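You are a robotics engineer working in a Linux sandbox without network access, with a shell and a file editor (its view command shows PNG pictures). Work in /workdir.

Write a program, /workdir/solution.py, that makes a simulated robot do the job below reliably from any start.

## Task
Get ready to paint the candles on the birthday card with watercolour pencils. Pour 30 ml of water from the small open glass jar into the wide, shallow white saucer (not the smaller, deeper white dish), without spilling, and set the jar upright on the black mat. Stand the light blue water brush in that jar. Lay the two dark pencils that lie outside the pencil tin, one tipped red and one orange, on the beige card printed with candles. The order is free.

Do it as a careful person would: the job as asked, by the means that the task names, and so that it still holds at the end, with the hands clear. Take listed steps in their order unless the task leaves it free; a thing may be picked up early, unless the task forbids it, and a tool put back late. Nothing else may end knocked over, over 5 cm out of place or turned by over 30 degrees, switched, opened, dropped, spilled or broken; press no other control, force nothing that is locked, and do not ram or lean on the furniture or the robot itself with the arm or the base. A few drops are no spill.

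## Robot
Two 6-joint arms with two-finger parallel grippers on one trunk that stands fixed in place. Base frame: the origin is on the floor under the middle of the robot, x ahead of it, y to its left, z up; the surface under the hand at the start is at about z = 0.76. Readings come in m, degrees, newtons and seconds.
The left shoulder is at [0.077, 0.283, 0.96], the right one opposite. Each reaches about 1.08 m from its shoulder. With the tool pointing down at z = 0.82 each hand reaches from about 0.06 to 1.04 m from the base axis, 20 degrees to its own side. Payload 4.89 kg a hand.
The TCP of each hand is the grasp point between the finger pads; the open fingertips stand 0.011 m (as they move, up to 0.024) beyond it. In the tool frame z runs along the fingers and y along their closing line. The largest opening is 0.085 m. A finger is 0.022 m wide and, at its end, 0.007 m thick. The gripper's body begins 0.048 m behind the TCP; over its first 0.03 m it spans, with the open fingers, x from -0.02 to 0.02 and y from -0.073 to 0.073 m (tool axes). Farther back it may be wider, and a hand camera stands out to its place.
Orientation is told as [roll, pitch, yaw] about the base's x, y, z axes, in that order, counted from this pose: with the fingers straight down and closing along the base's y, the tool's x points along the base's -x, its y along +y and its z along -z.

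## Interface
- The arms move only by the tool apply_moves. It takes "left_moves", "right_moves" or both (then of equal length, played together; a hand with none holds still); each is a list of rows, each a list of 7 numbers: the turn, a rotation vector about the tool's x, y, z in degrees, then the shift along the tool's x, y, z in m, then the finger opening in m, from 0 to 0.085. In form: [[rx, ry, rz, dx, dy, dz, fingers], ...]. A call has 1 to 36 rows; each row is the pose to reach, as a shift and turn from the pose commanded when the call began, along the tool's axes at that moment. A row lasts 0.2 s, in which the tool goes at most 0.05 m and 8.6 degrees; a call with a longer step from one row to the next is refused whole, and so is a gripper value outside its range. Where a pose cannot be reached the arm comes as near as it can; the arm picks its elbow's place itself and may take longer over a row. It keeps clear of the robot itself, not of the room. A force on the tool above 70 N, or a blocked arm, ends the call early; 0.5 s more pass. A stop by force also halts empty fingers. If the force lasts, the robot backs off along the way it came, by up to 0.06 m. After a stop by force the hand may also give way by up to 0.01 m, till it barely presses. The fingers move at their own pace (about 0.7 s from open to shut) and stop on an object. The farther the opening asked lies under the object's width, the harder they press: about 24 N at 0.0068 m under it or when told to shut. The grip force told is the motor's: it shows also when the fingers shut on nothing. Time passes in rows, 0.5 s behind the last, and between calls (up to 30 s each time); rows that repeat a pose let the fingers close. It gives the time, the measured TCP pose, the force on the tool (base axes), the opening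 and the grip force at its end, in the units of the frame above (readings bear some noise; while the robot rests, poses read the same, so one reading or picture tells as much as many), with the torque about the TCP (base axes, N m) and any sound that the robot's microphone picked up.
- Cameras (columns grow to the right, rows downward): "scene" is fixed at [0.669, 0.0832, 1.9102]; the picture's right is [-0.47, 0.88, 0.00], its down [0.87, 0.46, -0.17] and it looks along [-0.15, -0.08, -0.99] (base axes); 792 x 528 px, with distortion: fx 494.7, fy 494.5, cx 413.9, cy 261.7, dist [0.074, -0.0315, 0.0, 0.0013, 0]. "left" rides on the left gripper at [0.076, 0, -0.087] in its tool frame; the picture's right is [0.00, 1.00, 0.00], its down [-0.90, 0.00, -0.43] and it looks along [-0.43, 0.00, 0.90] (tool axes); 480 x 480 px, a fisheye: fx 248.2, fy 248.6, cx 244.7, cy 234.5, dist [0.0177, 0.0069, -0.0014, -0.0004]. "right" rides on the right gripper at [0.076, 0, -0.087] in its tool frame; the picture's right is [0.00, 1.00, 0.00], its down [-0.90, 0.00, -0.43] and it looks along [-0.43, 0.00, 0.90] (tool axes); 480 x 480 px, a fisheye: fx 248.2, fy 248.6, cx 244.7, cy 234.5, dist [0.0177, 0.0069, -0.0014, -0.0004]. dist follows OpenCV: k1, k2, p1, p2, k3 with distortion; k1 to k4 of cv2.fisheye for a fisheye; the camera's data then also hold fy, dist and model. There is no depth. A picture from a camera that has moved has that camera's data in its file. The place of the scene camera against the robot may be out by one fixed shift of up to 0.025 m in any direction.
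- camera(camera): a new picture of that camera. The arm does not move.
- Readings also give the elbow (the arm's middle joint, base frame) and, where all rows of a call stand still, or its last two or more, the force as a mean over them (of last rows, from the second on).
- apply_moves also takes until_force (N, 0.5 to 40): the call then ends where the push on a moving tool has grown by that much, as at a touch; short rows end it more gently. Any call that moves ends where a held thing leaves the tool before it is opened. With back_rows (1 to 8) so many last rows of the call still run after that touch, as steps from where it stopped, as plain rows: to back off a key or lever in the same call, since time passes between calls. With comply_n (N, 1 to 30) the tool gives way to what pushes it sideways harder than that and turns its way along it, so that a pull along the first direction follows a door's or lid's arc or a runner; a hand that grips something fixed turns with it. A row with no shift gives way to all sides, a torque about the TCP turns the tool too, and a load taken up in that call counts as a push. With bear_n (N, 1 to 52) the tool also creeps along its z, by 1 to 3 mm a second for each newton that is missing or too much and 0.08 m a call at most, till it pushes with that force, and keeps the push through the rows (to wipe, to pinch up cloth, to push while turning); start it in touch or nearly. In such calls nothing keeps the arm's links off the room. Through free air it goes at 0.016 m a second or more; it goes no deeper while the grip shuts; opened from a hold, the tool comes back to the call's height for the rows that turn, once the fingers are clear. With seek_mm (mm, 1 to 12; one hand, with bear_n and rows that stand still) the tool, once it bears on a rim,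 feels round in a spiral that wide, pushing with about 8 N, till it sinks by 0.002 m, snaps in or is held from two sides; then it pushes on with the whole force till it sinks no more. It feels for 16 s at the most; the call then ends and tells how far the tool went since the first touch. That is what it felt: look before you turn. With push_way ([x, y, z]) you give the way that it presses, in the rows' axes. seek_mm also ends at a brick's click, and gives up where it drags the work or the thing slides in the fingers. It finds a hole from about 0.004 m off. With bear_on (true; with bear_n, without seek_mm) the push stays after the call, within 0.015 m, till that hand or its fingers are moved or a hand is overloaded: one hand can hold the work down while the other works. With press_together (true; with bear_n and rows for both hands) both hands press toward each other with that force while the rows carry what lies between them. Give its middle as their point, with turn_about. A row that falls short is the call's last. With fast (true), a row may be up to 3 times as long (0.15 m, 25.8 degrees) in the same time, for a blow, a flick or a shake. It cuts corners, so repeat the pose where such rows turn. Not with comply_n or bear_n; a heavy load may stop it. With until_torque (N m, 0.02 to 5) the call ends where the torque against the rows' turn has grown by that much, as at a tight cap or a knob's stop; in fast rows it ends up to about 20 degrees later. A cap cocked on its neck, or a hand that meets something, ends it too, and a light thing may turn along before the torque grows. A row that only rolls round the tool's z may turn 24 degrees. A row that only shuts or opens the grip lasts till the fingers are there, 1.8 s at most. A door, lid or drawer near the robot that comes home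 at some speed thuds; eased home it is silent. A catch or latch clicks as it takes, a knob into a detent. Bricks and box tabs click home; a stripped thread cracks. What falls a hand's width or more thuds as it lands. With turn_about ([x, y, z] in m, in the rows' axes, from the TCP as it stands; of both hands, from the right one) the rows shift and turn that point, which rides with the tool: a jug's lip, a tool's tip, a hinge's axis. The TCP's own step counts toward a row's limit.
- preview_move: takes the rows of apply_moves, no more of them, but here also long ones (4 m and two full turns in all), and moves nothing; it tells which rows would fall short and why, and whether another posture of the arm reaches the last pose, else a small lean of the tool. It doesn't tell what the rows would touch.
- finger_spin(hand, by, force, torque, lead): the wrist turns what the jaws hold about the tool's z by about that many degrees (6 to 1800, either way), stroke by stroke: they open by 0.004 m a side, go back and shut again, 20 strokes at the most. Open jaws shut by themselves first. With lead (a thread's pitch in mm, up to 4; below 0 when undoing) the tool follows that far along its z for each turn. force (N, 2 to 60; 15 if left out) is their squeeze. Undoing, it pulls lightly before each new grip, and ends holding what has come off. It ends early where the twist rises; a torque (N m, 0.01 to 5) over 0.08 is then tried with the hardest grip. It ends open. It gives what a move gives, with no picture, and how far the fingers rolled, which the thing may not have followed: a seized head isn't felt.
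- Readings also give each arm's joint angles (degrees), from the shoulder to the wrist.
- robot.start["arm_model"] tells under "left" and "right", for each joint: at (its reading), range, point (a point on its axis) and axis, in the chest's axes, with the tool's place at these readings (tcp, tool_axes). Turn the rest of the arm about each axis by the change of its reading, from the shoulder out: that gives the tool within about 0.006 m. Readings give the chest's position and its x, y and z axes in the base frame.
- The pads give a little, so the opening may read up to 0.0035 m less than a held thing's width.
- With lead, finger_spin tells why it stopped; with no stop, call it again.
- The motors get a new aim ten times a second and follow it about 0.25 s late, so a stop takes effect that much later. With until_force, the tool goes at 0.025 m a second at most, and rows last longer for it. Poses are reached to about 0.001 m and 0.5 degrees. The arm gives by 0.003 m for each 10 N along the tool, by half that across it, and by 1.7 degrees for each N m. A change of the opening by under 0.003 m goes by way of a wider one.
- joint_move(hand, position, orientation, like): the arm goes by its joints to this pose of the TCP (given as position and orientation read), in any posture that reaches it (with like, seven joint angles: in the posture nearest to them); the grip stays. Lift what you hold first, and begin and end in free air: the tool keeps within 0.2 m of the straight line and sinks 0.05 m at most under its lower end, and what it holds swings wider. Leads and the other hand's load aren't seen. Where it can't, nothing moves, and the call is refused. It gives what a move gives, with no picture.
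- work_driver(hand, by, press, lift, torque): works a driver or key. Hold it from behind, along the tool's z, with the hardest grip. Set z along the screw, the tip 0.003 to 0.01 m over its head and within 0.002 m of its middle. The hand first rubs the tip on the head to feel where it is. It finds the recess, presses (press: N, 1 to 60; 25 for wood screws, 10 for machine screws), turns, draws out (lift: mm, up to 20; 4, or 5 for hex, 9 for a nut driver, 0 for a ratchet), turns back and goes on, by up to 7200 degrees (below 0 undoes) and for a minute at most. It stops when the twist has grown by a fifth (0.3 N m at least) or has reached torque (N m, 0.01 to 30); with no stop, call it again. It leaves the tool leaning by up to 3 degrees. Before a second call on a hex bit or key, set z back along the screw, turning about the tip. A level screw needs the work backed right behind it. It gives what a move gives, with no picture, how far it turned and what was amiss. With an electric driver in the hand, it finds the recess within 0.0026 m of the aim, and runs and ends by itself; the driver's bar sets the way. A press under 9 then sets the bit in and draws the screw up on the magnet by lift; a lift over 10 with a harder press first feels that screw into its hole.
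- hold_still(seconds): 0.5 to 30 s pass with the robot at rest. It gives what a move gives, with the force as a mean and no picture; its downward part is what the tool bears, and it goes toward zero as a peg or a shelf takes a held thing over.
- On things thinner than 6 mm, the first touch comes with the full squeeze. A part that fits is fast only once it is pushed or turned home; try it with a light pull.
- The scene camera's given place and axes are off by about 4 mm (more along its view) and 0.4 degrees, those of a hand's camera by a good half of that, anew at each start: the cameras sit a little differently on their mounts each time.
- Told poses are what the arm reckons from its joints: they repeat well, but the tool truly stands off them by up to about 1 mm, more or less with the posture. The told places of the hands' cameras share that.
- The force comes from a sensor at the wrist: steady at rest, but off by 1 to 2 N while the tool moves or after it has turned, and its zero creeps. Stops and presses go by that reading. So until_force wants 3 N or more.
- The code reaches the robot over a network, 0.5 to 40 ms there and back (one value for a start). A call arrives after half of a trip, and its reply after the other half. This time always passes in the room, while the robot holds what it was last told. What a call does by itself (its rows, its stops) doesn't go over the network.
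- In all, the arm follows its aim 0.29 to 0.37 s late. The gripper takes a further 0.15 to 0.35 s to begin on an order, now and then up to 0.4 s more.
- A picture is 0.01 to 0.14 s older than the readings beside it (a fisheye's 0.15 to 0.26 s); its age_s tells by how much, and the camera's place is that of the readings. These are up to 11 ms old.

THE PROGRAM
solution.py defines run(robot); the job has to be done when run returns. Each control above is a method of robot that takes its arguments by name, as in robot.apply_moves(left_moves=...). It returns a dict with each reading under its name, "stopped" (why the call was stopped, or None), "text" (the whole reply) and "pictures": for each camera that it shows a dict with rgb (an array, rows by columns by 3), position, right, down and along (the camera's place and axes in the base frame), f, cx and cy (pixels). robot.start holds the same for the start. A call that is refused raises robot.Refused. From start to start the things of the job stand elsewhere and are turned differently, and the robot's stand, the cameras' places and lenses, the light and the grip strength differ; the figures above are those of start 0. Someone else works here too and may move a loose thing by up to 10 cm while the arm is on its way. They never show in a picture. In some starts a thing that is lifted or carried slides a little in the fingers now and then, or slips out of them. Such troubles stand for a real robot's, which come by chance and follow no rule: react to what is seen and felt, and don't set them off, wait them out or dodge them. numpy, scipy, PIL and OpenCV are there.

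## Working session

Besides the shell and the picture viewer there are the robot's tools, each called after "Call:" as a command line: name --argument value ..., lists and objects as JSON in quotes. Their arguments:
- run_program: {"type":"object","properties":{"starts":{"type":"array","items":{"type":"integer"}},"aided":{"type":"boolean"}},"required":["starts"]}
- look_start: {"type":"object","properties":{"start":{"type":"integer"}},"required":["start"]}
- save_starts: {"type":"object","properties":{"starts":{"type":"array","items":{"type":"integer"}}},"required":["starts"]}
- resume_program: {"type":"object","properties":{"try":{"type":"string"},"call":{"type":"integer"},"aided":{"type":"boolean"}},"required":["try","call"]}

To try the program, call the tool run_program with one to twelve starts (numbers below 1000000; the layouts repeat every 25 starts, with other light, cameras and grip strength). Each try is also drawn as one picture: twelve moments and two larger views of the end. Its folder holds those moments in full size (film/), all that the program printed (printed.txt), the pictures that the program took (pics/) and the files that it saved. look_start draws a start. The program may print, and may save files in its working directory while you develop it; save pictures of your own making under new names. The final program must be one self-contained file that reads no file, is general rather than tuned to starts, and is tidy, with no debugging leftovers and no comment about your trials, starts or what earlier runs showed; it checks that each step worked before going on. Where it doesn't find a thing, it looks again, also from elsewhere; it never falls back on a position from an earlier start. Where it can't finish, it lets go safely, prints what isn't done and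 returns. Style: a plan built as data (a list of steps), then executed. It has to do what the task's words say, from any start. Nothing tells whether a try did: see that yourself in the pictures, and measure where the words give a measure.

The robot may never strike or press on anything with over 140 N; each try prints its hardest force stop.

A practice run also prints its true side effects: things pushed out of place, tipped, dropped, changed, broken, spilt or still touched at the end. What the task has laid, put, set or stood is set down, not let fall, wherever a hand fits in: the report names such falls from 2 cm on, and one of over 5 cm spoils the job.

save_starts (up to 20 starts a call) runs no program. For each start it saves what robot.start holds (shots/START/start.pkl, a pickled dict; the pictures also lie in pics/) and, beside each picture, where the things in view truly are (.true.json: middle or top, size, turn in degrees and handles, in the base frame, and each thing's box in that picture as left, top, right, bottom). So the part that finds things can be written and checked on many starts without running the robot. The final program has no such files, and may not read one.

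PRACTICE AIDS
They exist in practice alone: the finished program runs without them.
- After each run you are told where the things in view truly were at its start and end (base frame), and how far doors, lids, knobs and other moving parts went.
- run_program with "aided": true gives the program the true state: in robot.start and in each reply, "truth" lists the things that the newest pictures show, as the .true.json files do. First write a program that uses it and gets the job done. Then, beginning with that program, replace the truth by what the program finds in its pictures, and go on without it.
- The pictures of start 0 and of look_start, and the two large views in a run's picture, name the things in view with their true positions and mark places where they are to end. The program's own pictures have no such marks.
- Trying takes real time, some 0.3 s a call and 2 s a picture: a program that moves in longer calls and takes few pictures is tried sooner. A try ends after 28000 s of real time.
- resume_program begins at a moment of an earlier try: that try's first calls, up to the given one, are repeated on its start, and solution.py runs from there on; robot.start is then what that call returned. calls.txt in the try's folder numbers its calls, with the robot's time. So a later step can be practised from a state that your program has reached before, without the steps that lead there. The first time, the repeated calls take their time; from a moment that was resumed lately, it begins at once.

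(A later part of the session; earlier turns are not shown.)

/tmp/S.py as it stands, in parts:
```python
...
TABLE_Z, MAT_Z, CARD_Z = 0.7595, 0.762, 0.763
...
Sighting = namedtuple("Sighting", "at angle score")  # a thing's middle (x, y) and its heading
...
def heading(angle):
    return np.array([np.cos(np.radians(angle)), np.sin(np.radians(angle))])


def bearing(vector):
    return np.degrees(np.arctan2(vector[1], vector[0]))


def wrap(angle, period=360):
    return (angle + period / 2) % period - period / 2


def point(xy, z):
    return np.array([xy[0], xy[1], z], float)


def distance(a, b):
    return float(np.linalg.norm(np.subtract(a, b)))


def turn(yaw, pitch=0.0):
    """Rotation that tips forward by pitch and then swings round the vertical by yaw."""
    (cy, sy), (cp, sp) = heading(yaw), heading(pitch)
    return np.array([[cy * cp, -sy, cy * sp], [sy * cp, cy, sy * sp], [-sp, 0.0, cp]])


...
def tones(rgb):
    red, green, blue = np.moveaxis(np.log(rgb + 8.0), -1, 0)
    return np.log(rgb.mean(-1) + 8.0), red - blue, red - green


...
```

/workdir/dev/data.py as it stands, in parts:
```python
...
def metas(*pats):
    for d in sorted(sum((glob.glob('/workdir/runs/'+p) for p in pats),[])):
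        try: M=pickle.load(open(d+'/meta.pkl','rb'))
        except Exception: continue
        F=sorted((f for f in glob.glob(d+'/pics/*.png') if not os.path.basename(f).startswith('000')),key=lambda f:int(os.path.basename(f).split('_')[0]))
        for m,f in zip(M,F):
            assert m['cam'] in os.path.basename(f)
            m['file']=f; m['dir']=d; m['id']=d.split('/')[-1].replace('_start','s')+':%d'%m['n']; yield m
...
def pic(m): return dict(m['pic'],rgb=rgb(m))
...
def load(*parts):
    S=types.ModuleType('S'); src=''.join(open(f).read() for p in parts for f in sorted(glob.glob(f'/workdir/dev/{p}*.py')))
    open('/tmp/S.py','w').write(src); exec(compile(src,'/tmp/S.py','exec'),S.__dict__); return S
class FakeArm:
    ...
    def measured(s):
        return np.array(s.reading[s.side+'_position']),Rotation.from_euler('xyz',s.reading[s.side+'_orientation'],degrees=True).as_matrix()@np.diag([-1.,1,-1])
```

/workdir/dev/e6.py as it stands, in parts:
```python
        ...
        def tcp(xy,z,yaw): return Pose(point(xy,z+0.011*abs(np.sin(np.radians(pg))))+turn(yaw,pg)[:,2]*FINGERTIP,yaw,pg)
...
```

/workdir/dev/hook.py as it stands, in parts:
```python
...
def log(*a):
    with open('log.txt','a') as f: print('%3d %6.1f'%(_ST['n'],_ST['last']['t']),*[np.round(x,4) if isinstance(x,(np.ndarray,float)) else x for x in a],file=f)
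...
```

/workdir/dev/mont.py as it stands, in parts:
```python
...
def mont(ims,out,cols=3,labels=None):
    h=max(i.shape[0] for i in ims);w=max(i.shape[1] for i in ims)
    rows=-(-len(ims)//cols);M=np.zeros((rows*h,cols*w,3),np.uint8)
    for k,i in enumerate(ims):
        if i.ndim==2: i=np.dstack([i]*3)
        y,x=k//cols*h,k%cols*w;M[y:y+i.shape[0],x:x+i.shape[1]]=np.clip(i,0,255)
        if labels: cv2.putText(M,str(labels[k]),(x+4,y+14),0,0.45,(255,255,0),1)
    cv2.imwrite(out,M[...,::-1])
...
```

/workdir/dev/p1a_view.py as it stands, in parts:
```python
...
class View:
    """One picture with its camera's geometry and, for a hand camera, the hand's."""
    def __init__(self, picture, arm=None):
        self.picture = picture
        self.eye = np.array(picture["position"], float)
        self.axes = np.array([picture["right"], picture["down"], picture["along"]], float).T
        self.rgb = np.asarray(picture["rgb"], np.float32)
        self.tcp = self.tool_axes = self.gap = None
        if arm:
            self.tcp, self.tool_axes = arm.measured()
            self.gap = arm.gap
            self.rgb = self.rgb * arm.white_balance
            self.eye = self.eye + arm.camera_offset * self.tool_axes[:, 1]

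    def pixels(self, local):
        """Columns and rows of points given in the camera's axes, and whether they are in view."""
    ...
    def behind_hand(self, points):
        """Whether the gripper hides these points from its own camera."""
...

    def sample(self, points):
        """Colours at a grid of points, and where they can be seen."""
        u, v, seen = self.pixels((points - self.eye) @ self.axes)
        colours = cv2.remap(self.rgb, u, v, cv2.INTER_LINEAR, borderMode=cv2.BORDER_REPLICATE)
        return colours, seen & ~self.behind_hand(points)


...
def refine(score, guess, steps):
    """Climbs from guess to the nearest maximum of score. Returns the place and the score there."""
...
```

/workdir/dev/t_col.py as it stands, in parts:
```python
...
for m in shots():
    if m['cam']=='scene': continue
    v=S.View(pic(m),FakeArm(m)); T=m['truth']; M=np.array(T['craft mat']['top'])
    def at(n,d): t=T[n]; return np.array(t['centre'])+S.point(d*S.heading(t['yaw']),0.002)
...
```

View /workdir/v/m.png

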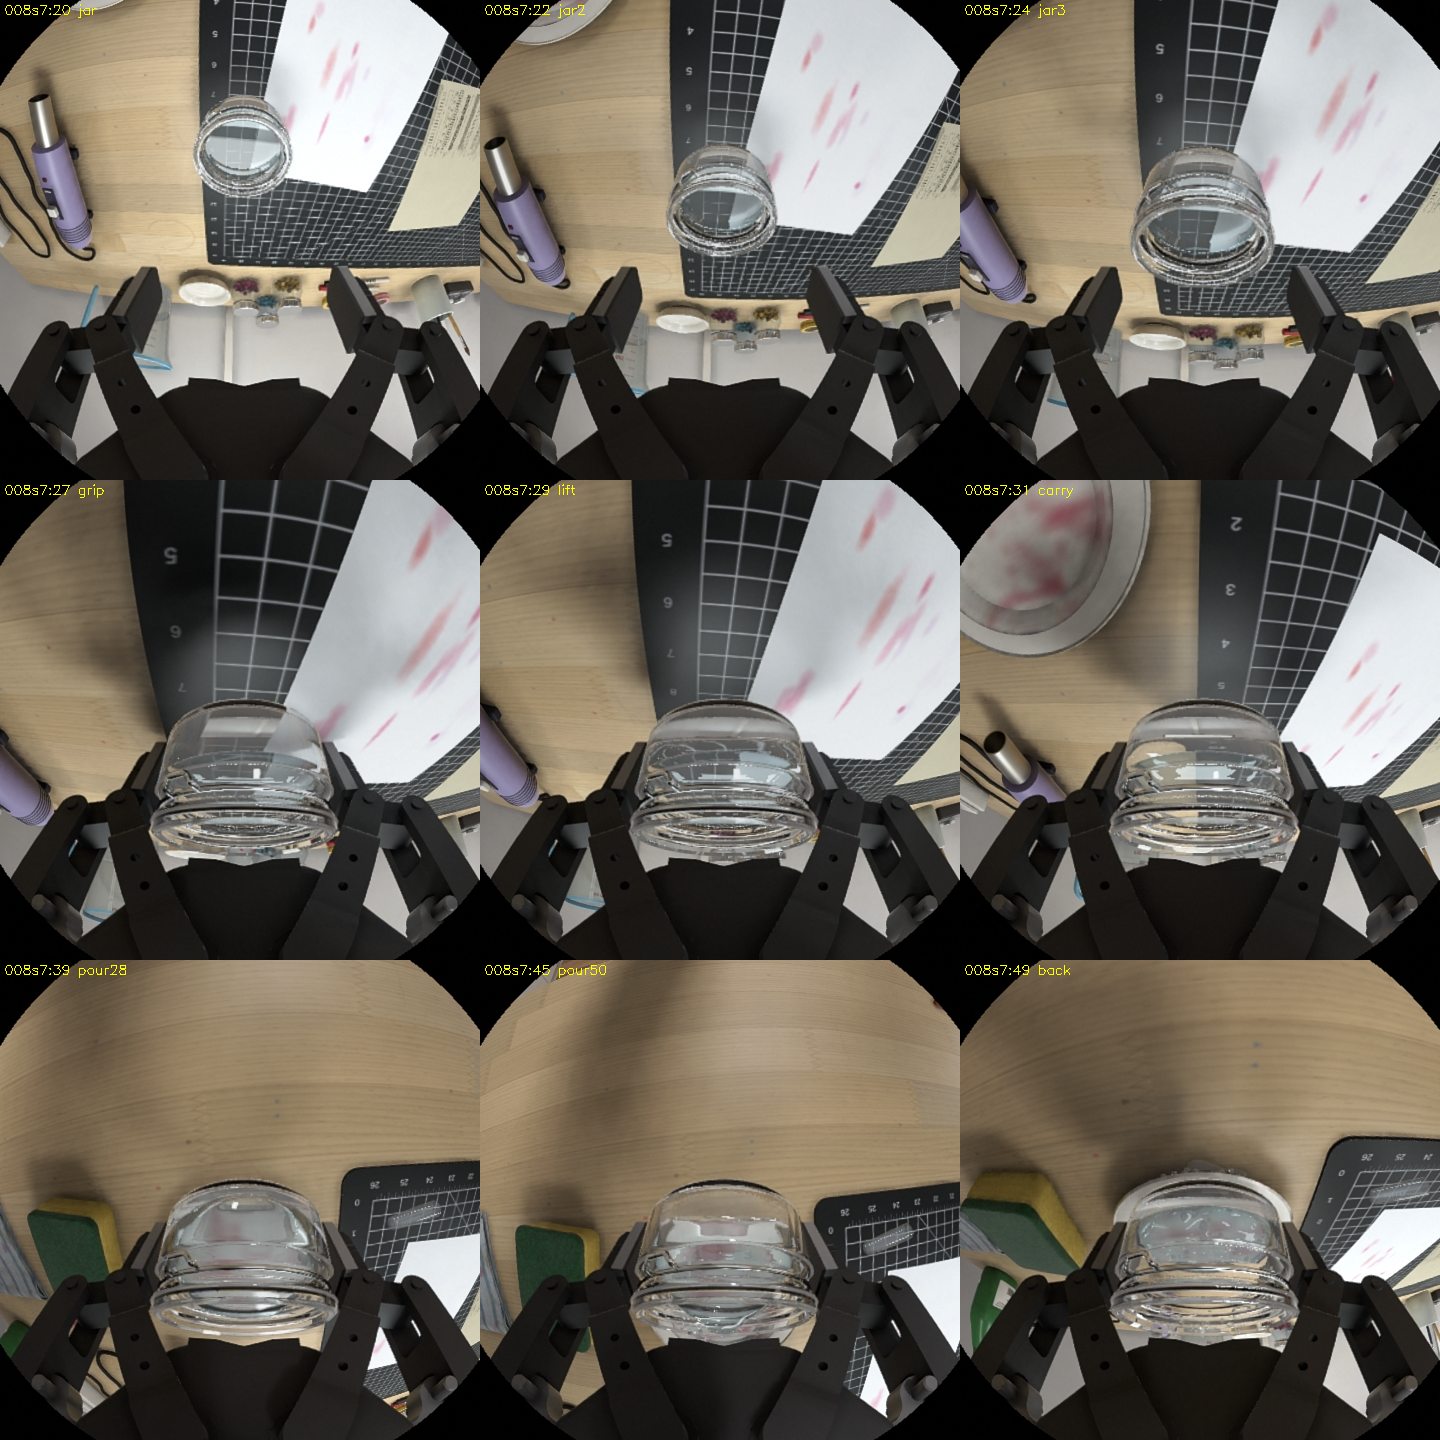

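```bash
cd /workdir; python - <<'E'
import re
s=open('dev/p1a_view.py').read()
s=s.replace("self.eye = self.eye + arm.camera_offset * self.tool_axes[:, 1]","self.eye = self.eye + self.tool_axes @ arm.camera_offset")
s=s.rstrip('\n')+'''


def camera_shift(view):
    """How far a hand camera sits from its told place (tool axes), by the outline of its fingers."""
    half, margin, share = view.gap / 2, 0.0008, np.linspace(0.1, 0.9, 10)[:, None]
    corners = np.array([[0.011, half + 0.006, 0.011], [0.011, half, 0.011],
                        [-0.011, half, 0.011], [-0.011, half, -0.0265]])
    outline = np.vstack([a + share * (b - a) for a, b in zip(corners, corners[1:])])
    outward = np.repeat([[0, 0, 1.5 * margin], [0, 0, 2 * margin], [-2 * margin, 0, 0]], len(share), 0)
    pairs = np.stack([outline + outward, outline - outward])
    pairs = np.concatenate([pairs, pairs * [1, -1, 1]], axis=1)

    def contrast(shifts):
        outside, inside = (view.colours(view.tcp + (side - shifts[:, None]) @ view.tool_axes.T)[0]
                           for side in pairs)
        return (outside - inside).mean((1, 2))

    shifts = np.array(list(product(np.arange(-0.01, 0.0101, 0.001), repeat=3)))
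    best = shifts[np.argmax(contrast(shifts))]
    return refine(lambda shift: contrast(shift[None])[0], best, [0.001] * 3)[0]


def colour_gains(view):
    """Gains that make the brightest patch on the table, the white paper, neutral."""
    x, y = np.mgrid[0.5:1.05:0.004, -0.3:0.4:0.004]
    rgb, seen = view.sample(np.dstack([x, y, np.full_like(x, MAT_Z)]))
    level = cv2.erode(rgb.min(-1) * seen, np.ones((9, 9)))
    white = np.median(rgb[level >= np.percentile(level, 99)], axis=0) + 1
    return np.float32(white.mean() / white)


'''
s=s.replace('''    def sample(self, points):
        """Colours at a grid of points, and where they can be seen."""
        u, v, seen = self.pixels((points - self.eye) @ self.axes)
        colours = cv2.remap(self.rgb, u, v, cv2.INTER_LINEAR, borderMode=cv2.BORDER_REPLICATE)
        return colours, seen & ~self.behind_hand(points)
''','''    def colours(self, points):
        """Colours at a grid of points, and which of the points are in the picture."""
        u, v, seen = self.pixels((points - self.eye) @ self.axes)
        return cv2.remap(self.rgb, u, v, cv2.INTER_LINEAR, borderMode=cv2.BORDER_REPLICATE), seen

    def sample(self, points):
        """Colours at a grid of points, and which of the points can be seen past the hand."""
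        colours, seen = self.colours(points)
        return colours, seen & ~self.behind_hand(points)
''')
open('dev/p1a_view.py','w').write(s)
s=open('dev/data.py').read()
s=s.replace("off=0)","off=np.zeros(3))")
s+='''
_CAL={}
def views(S,M):
    """yield (m, view) with calibration from the same run's mid picture"""
    M=list(M)
    for m in M:
        if m['cam']=='scene': yield m,S.View(pic(m)); continue
        k=(m['dir'],m['cam'])
        if k not in _CAL:
            if m['tag']=='shot': ref=m
            else: ref=next(r for r in metas(os.path.basename(m['dir'])) if r['cam']==m['cam'] and (r['tag']=='mid' or 'calibrate' in r['stack']))
            v=S.View(pic(ref),FakeArm(ref)); _CAL[k]=(S.colour_gains(v),S.camera_shift(v))
        yield m,S.View(pic(m),FakeArm(m,*_CAL[k]))
'''
open('dev/data.py','w').write(s)
E
cat > dev/t.py <<'E'
import sys,time; sys.path.insert(0,'dev')
from data import *; from mont import mont
S=load('p0','p1a')
ims=[]
for m in metas('007*','008*'):
    if m['tag'] in ('near','mid','far'):
        v=S.View(pic(m),FakeArm(m)); t=time.time(); o=S.camera_shift(v); print(m['id'],m['cam'],m['tag'],np.round(o*1000,1),np.round(S.colour_gains(v),3),round(time.time()-t,2))
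E
python dev/t.py
```

```text
007s0:2 left near [-0.2 -0.6 -7.1] [1.016 0.995 0.989] 0.2
007s0:4 left mid [ 0.8 -0.9 -4. ] [1.017 0.997 0.987] 0.16
007s0:6 left far [ 0.9 -0.7 -4.2] [1.017 0.996 0.987] 0.15
007s0:9 right near [-1.2 -0.6  2.3] [1.01  1.007 0.984] 0.14
007s0:11 right mid [-2.  -0.3  3.3] [1.013 1.004 0.983] 0.14
007s0:13 right far [-2.  -0.3  3. ] [1.015 1.004 0.982] 0.15
008s5:2 left near [0.2 0.9 0.5] [1. 1. 1.] 0.15
008s5:4 left mid [0.1 0.7 1.2] [0.984 1.004 1.013] 0.14
008s5:6 left far [1.  0.7 2.5] [0.983 1.003 1.015] 0.15
008s5:9 right near [ 4.6  7.7 -2.1] [1.031 0.987 0.984] 0.15
008s5:11 right mid [-1.4  4.9  4.2] [1.056 0.994 0.956] 0.14
008s5:13 right far [-1.4  4.5  4.8] [1.01  0.995 0.995] 0.15
008s7:2 left near [-1.8  1.4  0.6] [1.024 0.986 0.99 ] 0.14
008s7:4 left mid [-0.9  1.3  2.2] [1.025 0.985 0.991] 0.17
008s7:6 left far [-0.7  1.2  2.5] [1.024 0.986 0.991] 0.15
008s7:9 right near [-1.4 -0.2  0.9] [1.016 0.999 0.985] 0.14
008s7:11 right mid [-3.7 -0.4 -0.5] [1.016 0.998 0.986] 0.15
008s7:13 right far [-2.5 -0.6  0.9] [1.012 0.996 0.993] 0.14
008s9:2 left near [ 4.3  5.2 -5.4] [1.014 0.998 0.989] 0.15
008s9:4 left mid [-1.4  3.4 -1.2] [1.014 0.999 0.988] 0.15
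008s9:6 left far [0.  3.  0.7] [1.013 0.999 0.989] 0.15
008s9:9 right near [-0.4 -0.7 -3.6] [1.009 1.    0.991] 0.14
008s9:11 right mid [-1.7 -0.1 -1.4] [1.007 1.003 0.99 ] 0.15
008s9:13 right far [-1.6 -0.2 -2.4] [1.008 0.999 0.993] 0.15
```

```bash
cd /workdir; python - <<'E'
import sys; sys.path.insert(0,'dev')
from data import *; from mont import mont
S=load('p0','p1a')
ims=[];lab=[]
for m,v in views(S,[m for m in metas('007*','008*') if m['tag'] in ('jar3',)]):
    J=np.array(m['truth']['water jar']['centre']); u,w,_=v.pixels((J-v.eye)@v.axes); u,w=int(u),int(w)
    print(m['id'],J,m['truth']['water jar'].get('yaw'),u,w)
    if 90<u<390 and 90<w<390:
        ims.append(cv2.resize(rgb(m)[w-85:w+95,u-90:u+90],None,fx=2.7,fy=2.7,interpolation=cv2.INTER_CUBIC)); lab.append(m['id'])
mont(ims[:6],'/workdir/v/m.png',3,lab)
print(m['truth']['water jar'])
E
```

```text
007s0:24 [ 0.925 -0.035  0.788] 70.0 243 225
007s0:72 [0.689 0.202 0.788] 91.0 242 222
008s5:24 [ 0.774 -0.133  0.788] -101.0 237 223
008s5:68 [0.638 0.252 0.788] -70.0 237 222
008s7:24 [ 0.796 -0.229  0.788] 134.0 243 217
008s7:68 [0.638 0.153 0.788] 164.0 246 215
008s9:24 [ 0.847 -0.047  0.788] -30.0 243 220
008s9:72 [0.592 0.307 0.788] 6.0 246 223
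{'name': 'water jar', 'centre': [0.592, 0.307, 0.788], 'size': [0.074, 0.084, 0.052], 'yaw': 6.0, 'tilt': 0, 'foot_top_z': [0.762, 0.814]}
```

View /workdir/v/m.png

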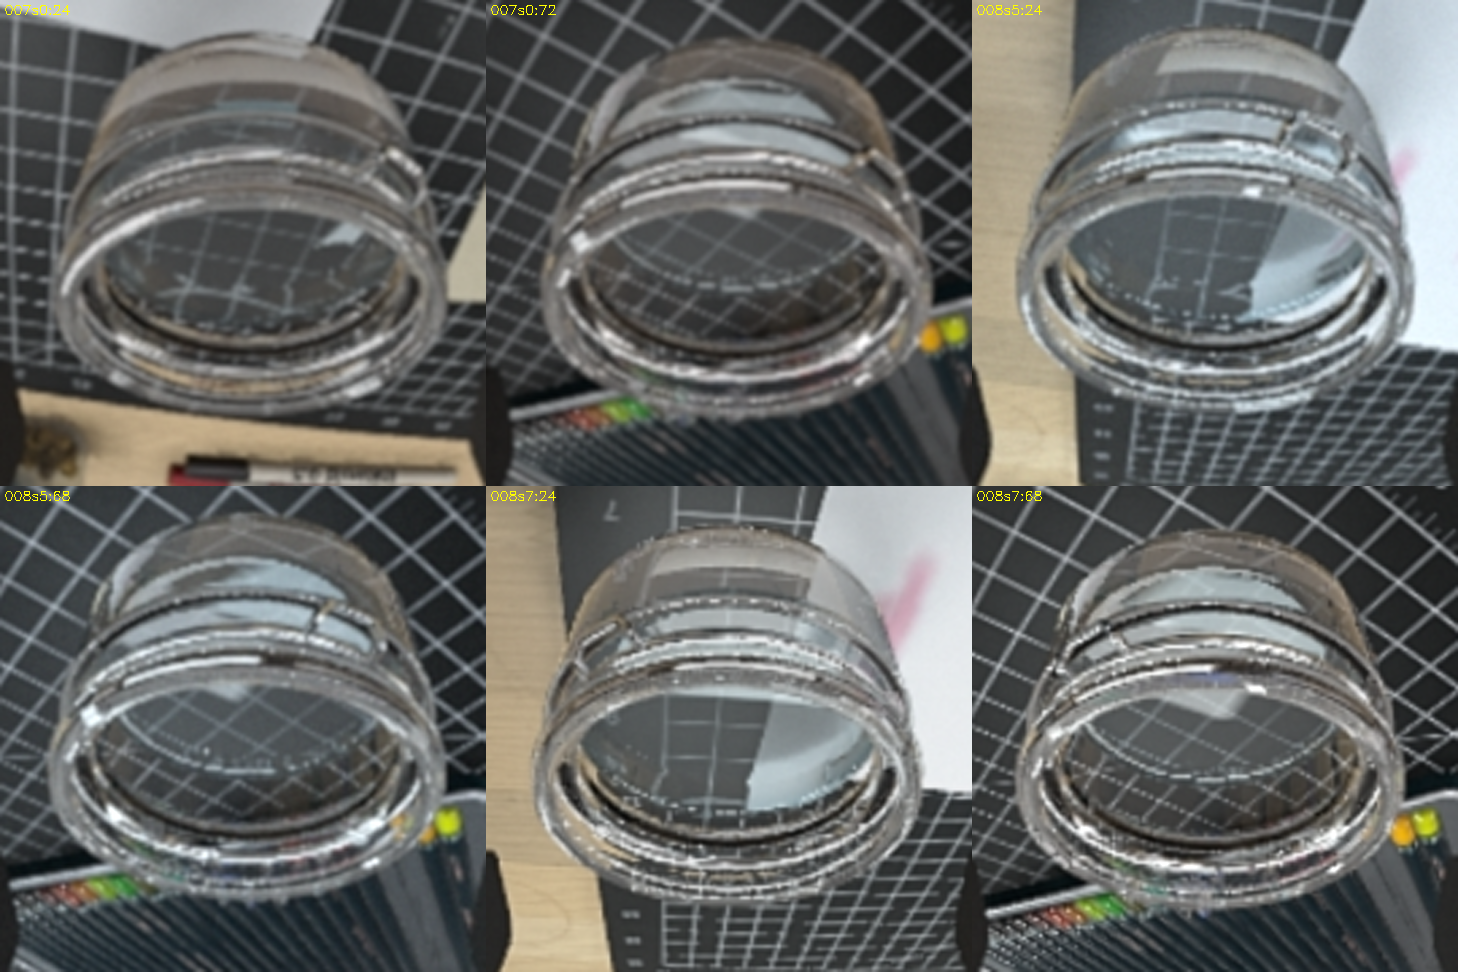

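```bash
cd /workdir; cat > dev/p1a_view.py <<'E'
# -------------------------------------------------------------------------------------- pictures

# Logarithms of brightness, red over blue and red over green: their differences do not depend on
# how bright the room is.
Tones = namedtuple("Tones", "light warmth redness seen")


class View:
    """One picture of a hand camera, with the geometry of the camera and the hand."""

    FIELD = 1.05        # radians from the optical axis

    def __init__(self, picture, arm):
        self.lens, self.gap = picture, arm.gap
        self.tcp, self.tool_axes = arm.measured()
        self.eye = picture["position"] + self.tool_axes @ arm.camera_offset
        self.axes = np.array([picture["right"], picture["down"], picture["along"]], float).T
        self.rgb = np.float32(picture["rgb"] * arm.white_balance)
        red, green, blue = cv2.split(np.log(self.rgb + 8))
        rays = self.rays()
        clear = (rays @ self.axes[:, 2] > np.cos(self.FIELD)) & ~self.meets_hand(rays)
        self.tones = np.float32(np.dstack([np.log(self.rgb.mean(-1) + 8), red - blue, red - green, clear]))

    def spread(self, angle):
        return angle * np.polyval([*self.lens["dist"][::-1], 1], angle ** 2)

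    def rays(self):
        """The direction in which each pixel looks."""
        rows, columns = np.indices(self.rgb.shape[:2])
        x, y = (columns - self.lens["cx"]) / self.lens["f"], (rows - self.lens["cy"]) / self.lens["fy"]
        radius, angles = np.maximum(np.hypot(x, y), 1e-9), np.linspace(0, 1.5, 300)
        angle = np.interp(radius, self.spread(angles), angles)
        return np.dstack([x * np.sin(angle) / radius, y * np.sin(angle) / radius, np.cos(angle)]) @ self.axes.T

    def meets_hand(self, rays):
        eye, rays = (self.eye - self.tcp) @ self.tool_axes, rays @ self.tool_axes
        hidden = np.zeros(rays.shape[:-1], bool)
        for x in (0.014, -0.011):
            reach = (x - eye[0]) / np.minimum(rays[..., 0], -1e-6)
            y, z = np.abs(eye[1] + reach * rays[..., 1]) - self.gap / 2, eye[2] + reach * rays[..., 2]
            finger = (z < 0.026 - 1.6 * self.gap ** 2) & (y > -0.003) & ((y < 0.02) | (z < -0.01))
            hidden |= finger | (z < -0.04) | ((z < -0.022) & (y > -0.014))
        return hidden

    def hide(self, points):
        """Marks what lies behind the convex body through these points as unseen."""
        outline = cv2.convexHull(np.int32(np.column_stack(self.pixels(points))))
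        self.tones[cv2.fillConvexPoly(np.zeros(self.rgb.shape[:2], np.uint8), outline, 1) > 0, 3] = 0

    def pixels(self, points):
        x, y, z = np.moveaxis(np.float32((points - self.eye) @ self.axes), -1, 0)
        side = np.maximum(np.hypot(x, y), 1e-9)
        scale = np.float32(self.spread(np.minimum(np.arctan2(side, z), 1.5)) / side)
        return (np.float32(self.lens["cx"] + self.lens["f"] * x * scale),
                np.float32(self.lens["cy"] + self.lens["fy"] * y * scale))

    def sample(self, points):
        """Tones at a two-dimensional array of points."""
        *tones, clear = cv2.split(cv2.remap(self.tones, *self.pixels(points), cv2.INTER_LINEAR))
        return Tones(*tones, clear > 0.99)

    def probe(self, shape, places):
        """Tones of a shape's points (along, across, z), a row for each place (x, y, heading)."""
        x, y, angle = np.atleast_2d(places).T[..., None]
        (cos, sin), (along, across, z) = heading(angle), shape.T
        return self.sample(np.stack(np.broadcast_arrays(
            x + cos * along - sin * across, y + sin * along + cos * across, z), axis=-1))

    def grain(self, xy):
        """About how much of the table one pixel spans at xy."""
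        return distance(self.eye, point(xy, MAT_Z)) / self.lens["f"]


def grid(*axes):
    """Every combination of the values along the axes, one a row."""
    return np.stack(np.meshgrid(*axes, indexing="ij"), axis=-1).reshape(-1, len(axes)).astype(float)


def rings(profile, angles):
    """Points at these angles on level circles, given as (radius, z), circle by circle."""
    radius, z = np.array(profile, float).T[..., None]
    cos, sin = heading(angles)
    return np.stack(np.broadcast_arrays(radius * cos, radius * sin, z), axis=-1).reshape(-1, 3)


def ramp(value, low, high):
    return np.clip((value - low) / (high - low), 0.0, 1.0)


def share(values, seen, least=0.6):
    """Mean of what is seen of each row; it fades where less than the least part is seen."""
    return (values * seen).mean(-1) / np.maximum(seen.mean(-1), least)


def refine(score, guess, steps, rounds=4):
    """Climbs from guess to a maximum of score in ever finer steps. Returns its place and height."""
    best, moves = np.array(guess, float), grid(*([0, -step, step] if step else [0] for step in steps))
    for _ in range(10 * rounds):
        scores = score(best + moves)
        best += moves[np.argmax(scores)]
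        if np.argmax(scores) == 0:
            moves, rounds = moves / 2, rounds - 1
            if not rounds:
                break
    return best, float(scores.max())


def search(score, places, steps, count=3, spacing=0.03):
    """Sightings at the best few of the places, kept apart and refined, the best first."""
    if not len(places):
        return []
    scores = np.concatenate([score(part) for part in np.array_split(places, len(places) // 1500 + 1)])
    found = []
    while len(found) < count and scores.max() > -np.inf:
        guess = places[np.argmax(scores)]
        scores[np.linalg.norm(places[:, :2] - guess[:2], axis=1) < spacing] = -np.inf
        best, height = refine(score, guess, steps)
        found.append(Sighting(best[:2], wrap(best[2]), height))
    return sorted(found, key=lambda sighting: -sighting.score)


def around(xy, reach):
    return [(middle - reach, middle + reach) for middle in xy[:2]]


def spots(area, cell, *more):
    return grid(*(np.arange(low, high, cell) for low, high in area), *more)


def camera_shift(views):
    """How far a hand camera sits from its told place (tool axes), by the outline of its fingers."""
    half, margin, parts = views[0].gap / 2, 0.0015, np.linspace(0.1, 0.9, 10)[:, None]
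    corners = np.array([[0.011, half + 0.006, 0.011], [0.011, half, 0.011],
                        [-0.011, half, 0.011], [-0.011, half, -0.0265]])
    outline = np.vstack([a + parts * (b - a) for a, b in zip(corners, corners[1:])])
    outward = np.repeat([[0, 0, margin], [0, 0, margin], [-margin, 0, 0]], len(parts), axis=0)

    def contrast(shifts):
        total = 0.0
        for view, finger, side in product(views, ([1, 1, 1], [1, -1, 1]), (1, -1)):
            points = (outline + side * outward) * finger - shifts[:, None]
            total += side * np.exp(view.sample(view.tcp + points @ view.tool_axes.T).light).mean(1)
        return total

    shifts = grid(*[np.arange(-0.01, 0.0101, 0.001)] * 3)
    return refine(contrast, shifts[np.argmax(contrast(shifts))], [0.0005] * 3, rounds=2)[0]


def colour_gains(view):
    """Gains that make the brightest patch on the table, the white paper, neutral."""
    x, y = np.mgrid[0.5:1.05:0.004, -0.3:0.4:0.004]
    table = view.sample(np.dstack([x, y, np.full_like(x, MAT_Z)]))
    level = cv2.erode((table.light - np.abs(table.warmth)) * table.seen, np.ones((9, 9)))
    paper = level >= np.percentile(level, 99)
    gains = np.exp([0.0, np.median(table.redness[paper]), np.median(table.warmth[paper])])
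    return gains / gains.mean()


E
python - <<'E'
s=open('/workdir/dev/data.py').read()
a=s.index("            if m['tag']=='shot': ref=m"); b=s.index("        yield m,S.View(pic(m),FakeArm(m,*_CAL[k]))")
s=s[:a]+'''            if m['tag']=='shot':
                v=S.View(pic(m),FakeArm(m)); g=S.colour_gains(v); _CAL[k]=(g if abs(np.log(g[0]/g[2]))<0.16 else np.ones(3),np.zeros(3))
            else:
                ref=[r for r in metas(os.path.basename(m['dir'])) if r['cam']==m['cam']][1:3]
                v=[S.View(pic(r),FakeArm(r)) for r in ref]; _CAL[k]=(S.colour_gains(v[0]),S.camera_shift(v))
'''+s[b:]
s=s.replace("        if m['cam']=='scene': yield m,S.View(pic(m)); continue\n","        if m['cam']=='scene': continue\n")
open('/workdir/dev/data.py','w').write(s)
E
cat > dev/t.py <<'E'
import sys,time; sys.path.insert(0,'dev')
from data import *; from mont import mont
S=load('p0','p1a')
ims=[];lab=[]
for m,v in views(S,[m for m in metas('008_start5') if m['tag'] in ('mid','pen2','plift','blift','bover','bin')][:8]):
    im=rgb(m).astype(float); h=v.tones[...,3]<0.5; im[h]=im[h]*0.7+[0,0,70]; ims.append(im); lab.append(m['id']+m['tag'])
mont(ims[1:7],'/workdir/v/m.png',3,lab[1:7])
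R=np.arange(0.024,0.046,0.0005); Z=np.arange(-0.004,0.060,0.0005)
acc={}
for m,v in views(S,[m for m in metas('007*','008*') if m['tag'] in ('jar','jar2','jar3')]):
    J=np.array(m['truth']['water jar']['centre'][:2]); a0=S.bearing(J-v.eye[:2]); d=v.grain(J)*0.7
    A=np.arange(0,360,3.); P=S.grid(R,Z+S.MAT_Z); pts=S.rings(P,A+a0).reshape(len(P),len(A),3)+[*J,0]
    rad=np.c_[S.heading(A+a0).T,0*A]; tan=np.c_[S.heading(A+a0+90).T,0*A]
    ray=pts-v.eye; n=np.cross(ray,tan); n/=np.linalg.norm(n,axis=-1,keepdims=True)
    L=lambda p:v.sample(p).light
    dr=L(pts+d*n)-L(pts-d*n); dt=L(pts+d*tan)-L(pts-d*tan)
    s=(dr**2-dt**2)/(dr**2+dt**2+0.1**2)
    for k,w in (('far',np.cos(np.radians(A))>0.6),('side',abs(np.cos(np.radians(A)))<0.6),('near',np.cos(np.radians(A))<-0.6)):
        acc.setdefault(k,[]).append(s[:,w].mean(1).reshape(len(R),len(Z)))
        acc.setdefault(k+'L',[]).append((L(pts)[:,w].mean(1).reshape(len(R),len(Z))-4.3)/0.9)
ims=[]
for k,a in acc.items():
    im=np.mean(a,0).T[::-1]*300; im=cv2.resize(np.float32(im),None,fx=6,fy=6,interpolation=cv2.INTER_NEAREST); im=np.dstack([im]*3)
    for r in (25,30,35,40,45): im[:,int((r-24)*12+3)]=(255,0,0)
    for z in range(0,60,10): im[im.shape[0]-int((z+4)*12+3)]=(255,0,0)
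    ims.append(im)
mont(ims,'/workdir/v/m2.png',6,list(acc))
E
python dev/t.py
```

```text
(no output)
```

View /workdir/v/m.png

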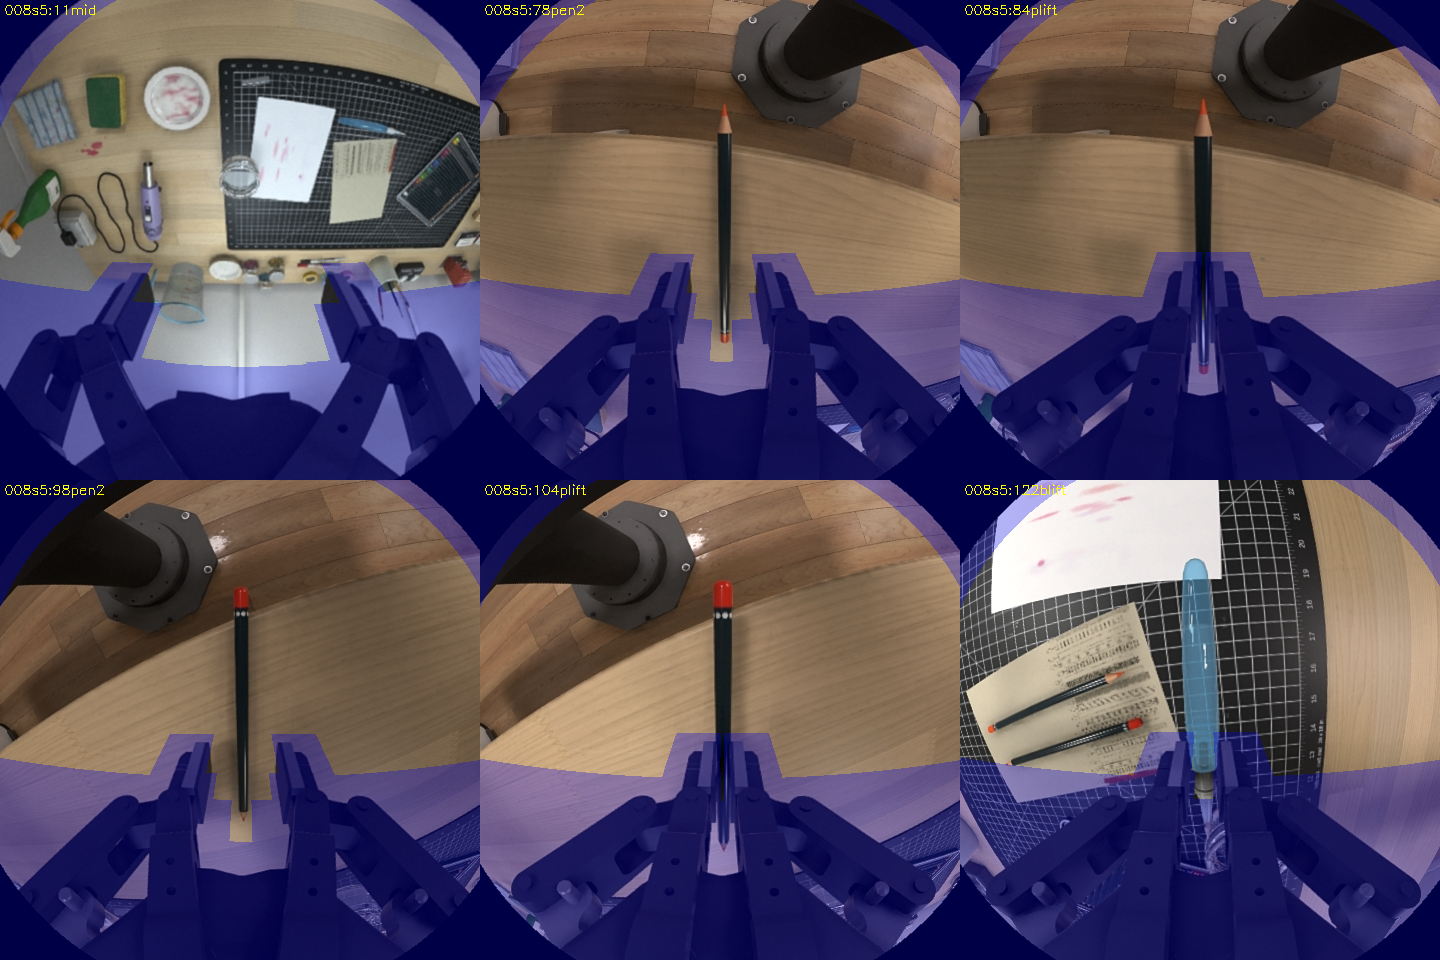

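View /workdir/v/m2.png

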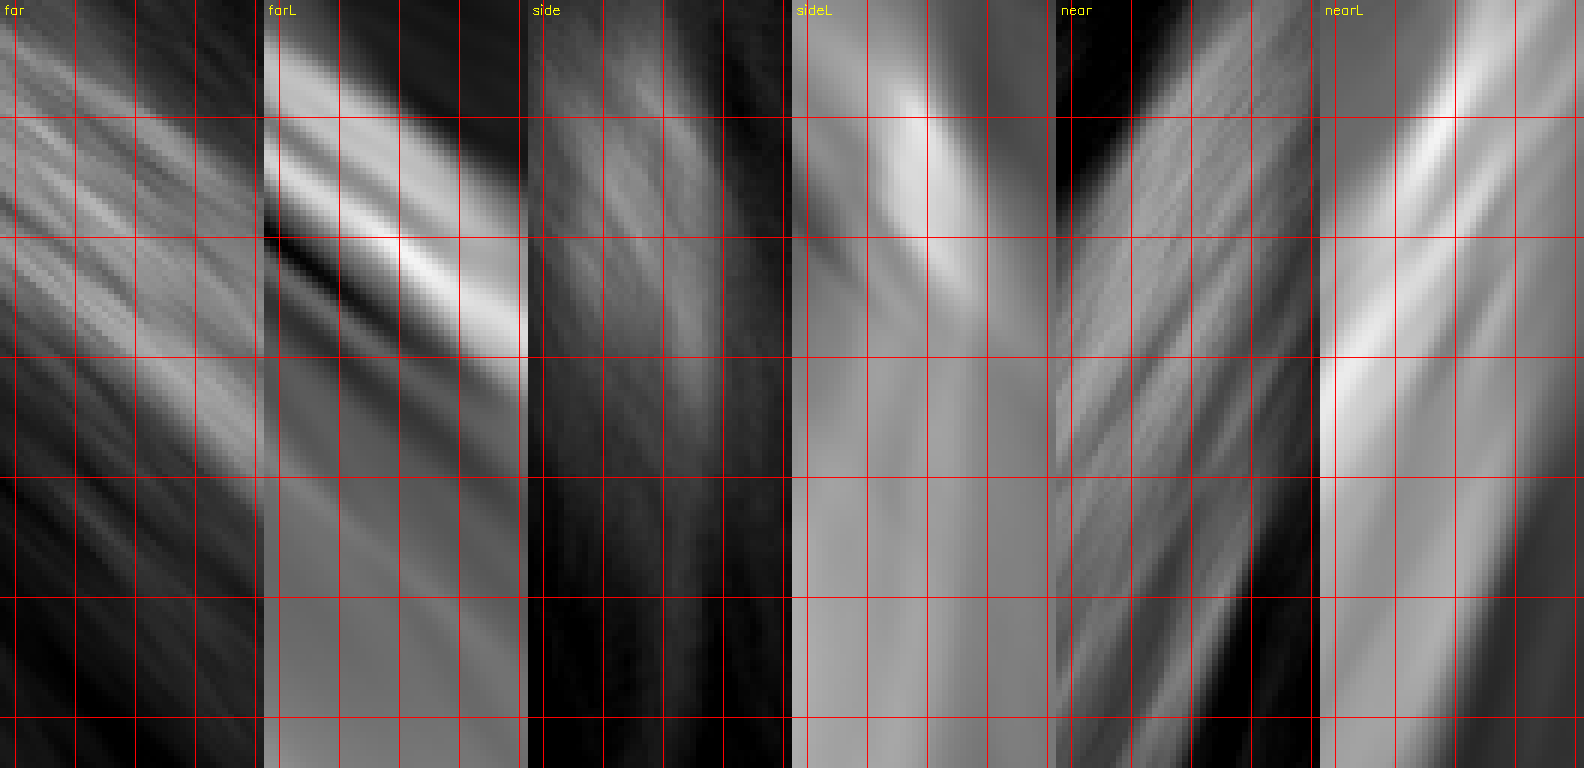

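```bash
cd /workdir; sed -i 's/for x in (0.014, -0.011):/for x in (0.014, 0.004, -0.004, -0.012):/' dev/p1a_view.py
cat > dev/t.py <<'E'
import sys,time; sys.path.insert(0,'dev')
from data import *; from mont import mont
S=load('p0','p1a')
ims=[];lab=[]
for m,v in views(S,[m for m in metas('007*','008_start[57]') if m['tag'] in ('mid','brush','pen','near')]):
  for n in (['water brush'] if m['tag'] in('mid','brush') else ['scarlet pencil','orange pencil']):
    t=m['truth'][n]; a,c=np.meshgrid(np.arange(-0.1,0.1,0.0004),np.arange(-0.018,0.018,0.0004))
    P=np.array(t['centre'])+np.dstack([a,c,0*a])@S.turn(t['yaw']).T
    if v.sample(P).seen.mean()<0.9 or (m['tag']=='pen' and S.distance(v.tcp[:2],t['centre'][:2])>0.05): continue
    im=cv2.remap(v.rgb,*v.pixels(P),cv2.INTER_LINEAR); im[-5:,::25]=(0,255,0); ims.append(im); lab.append(m['id']+m['tag'])
mont(ims,'/workdir/v/m.png',3,lab)
E
python dev/t.py
```

```text
(no output)
```

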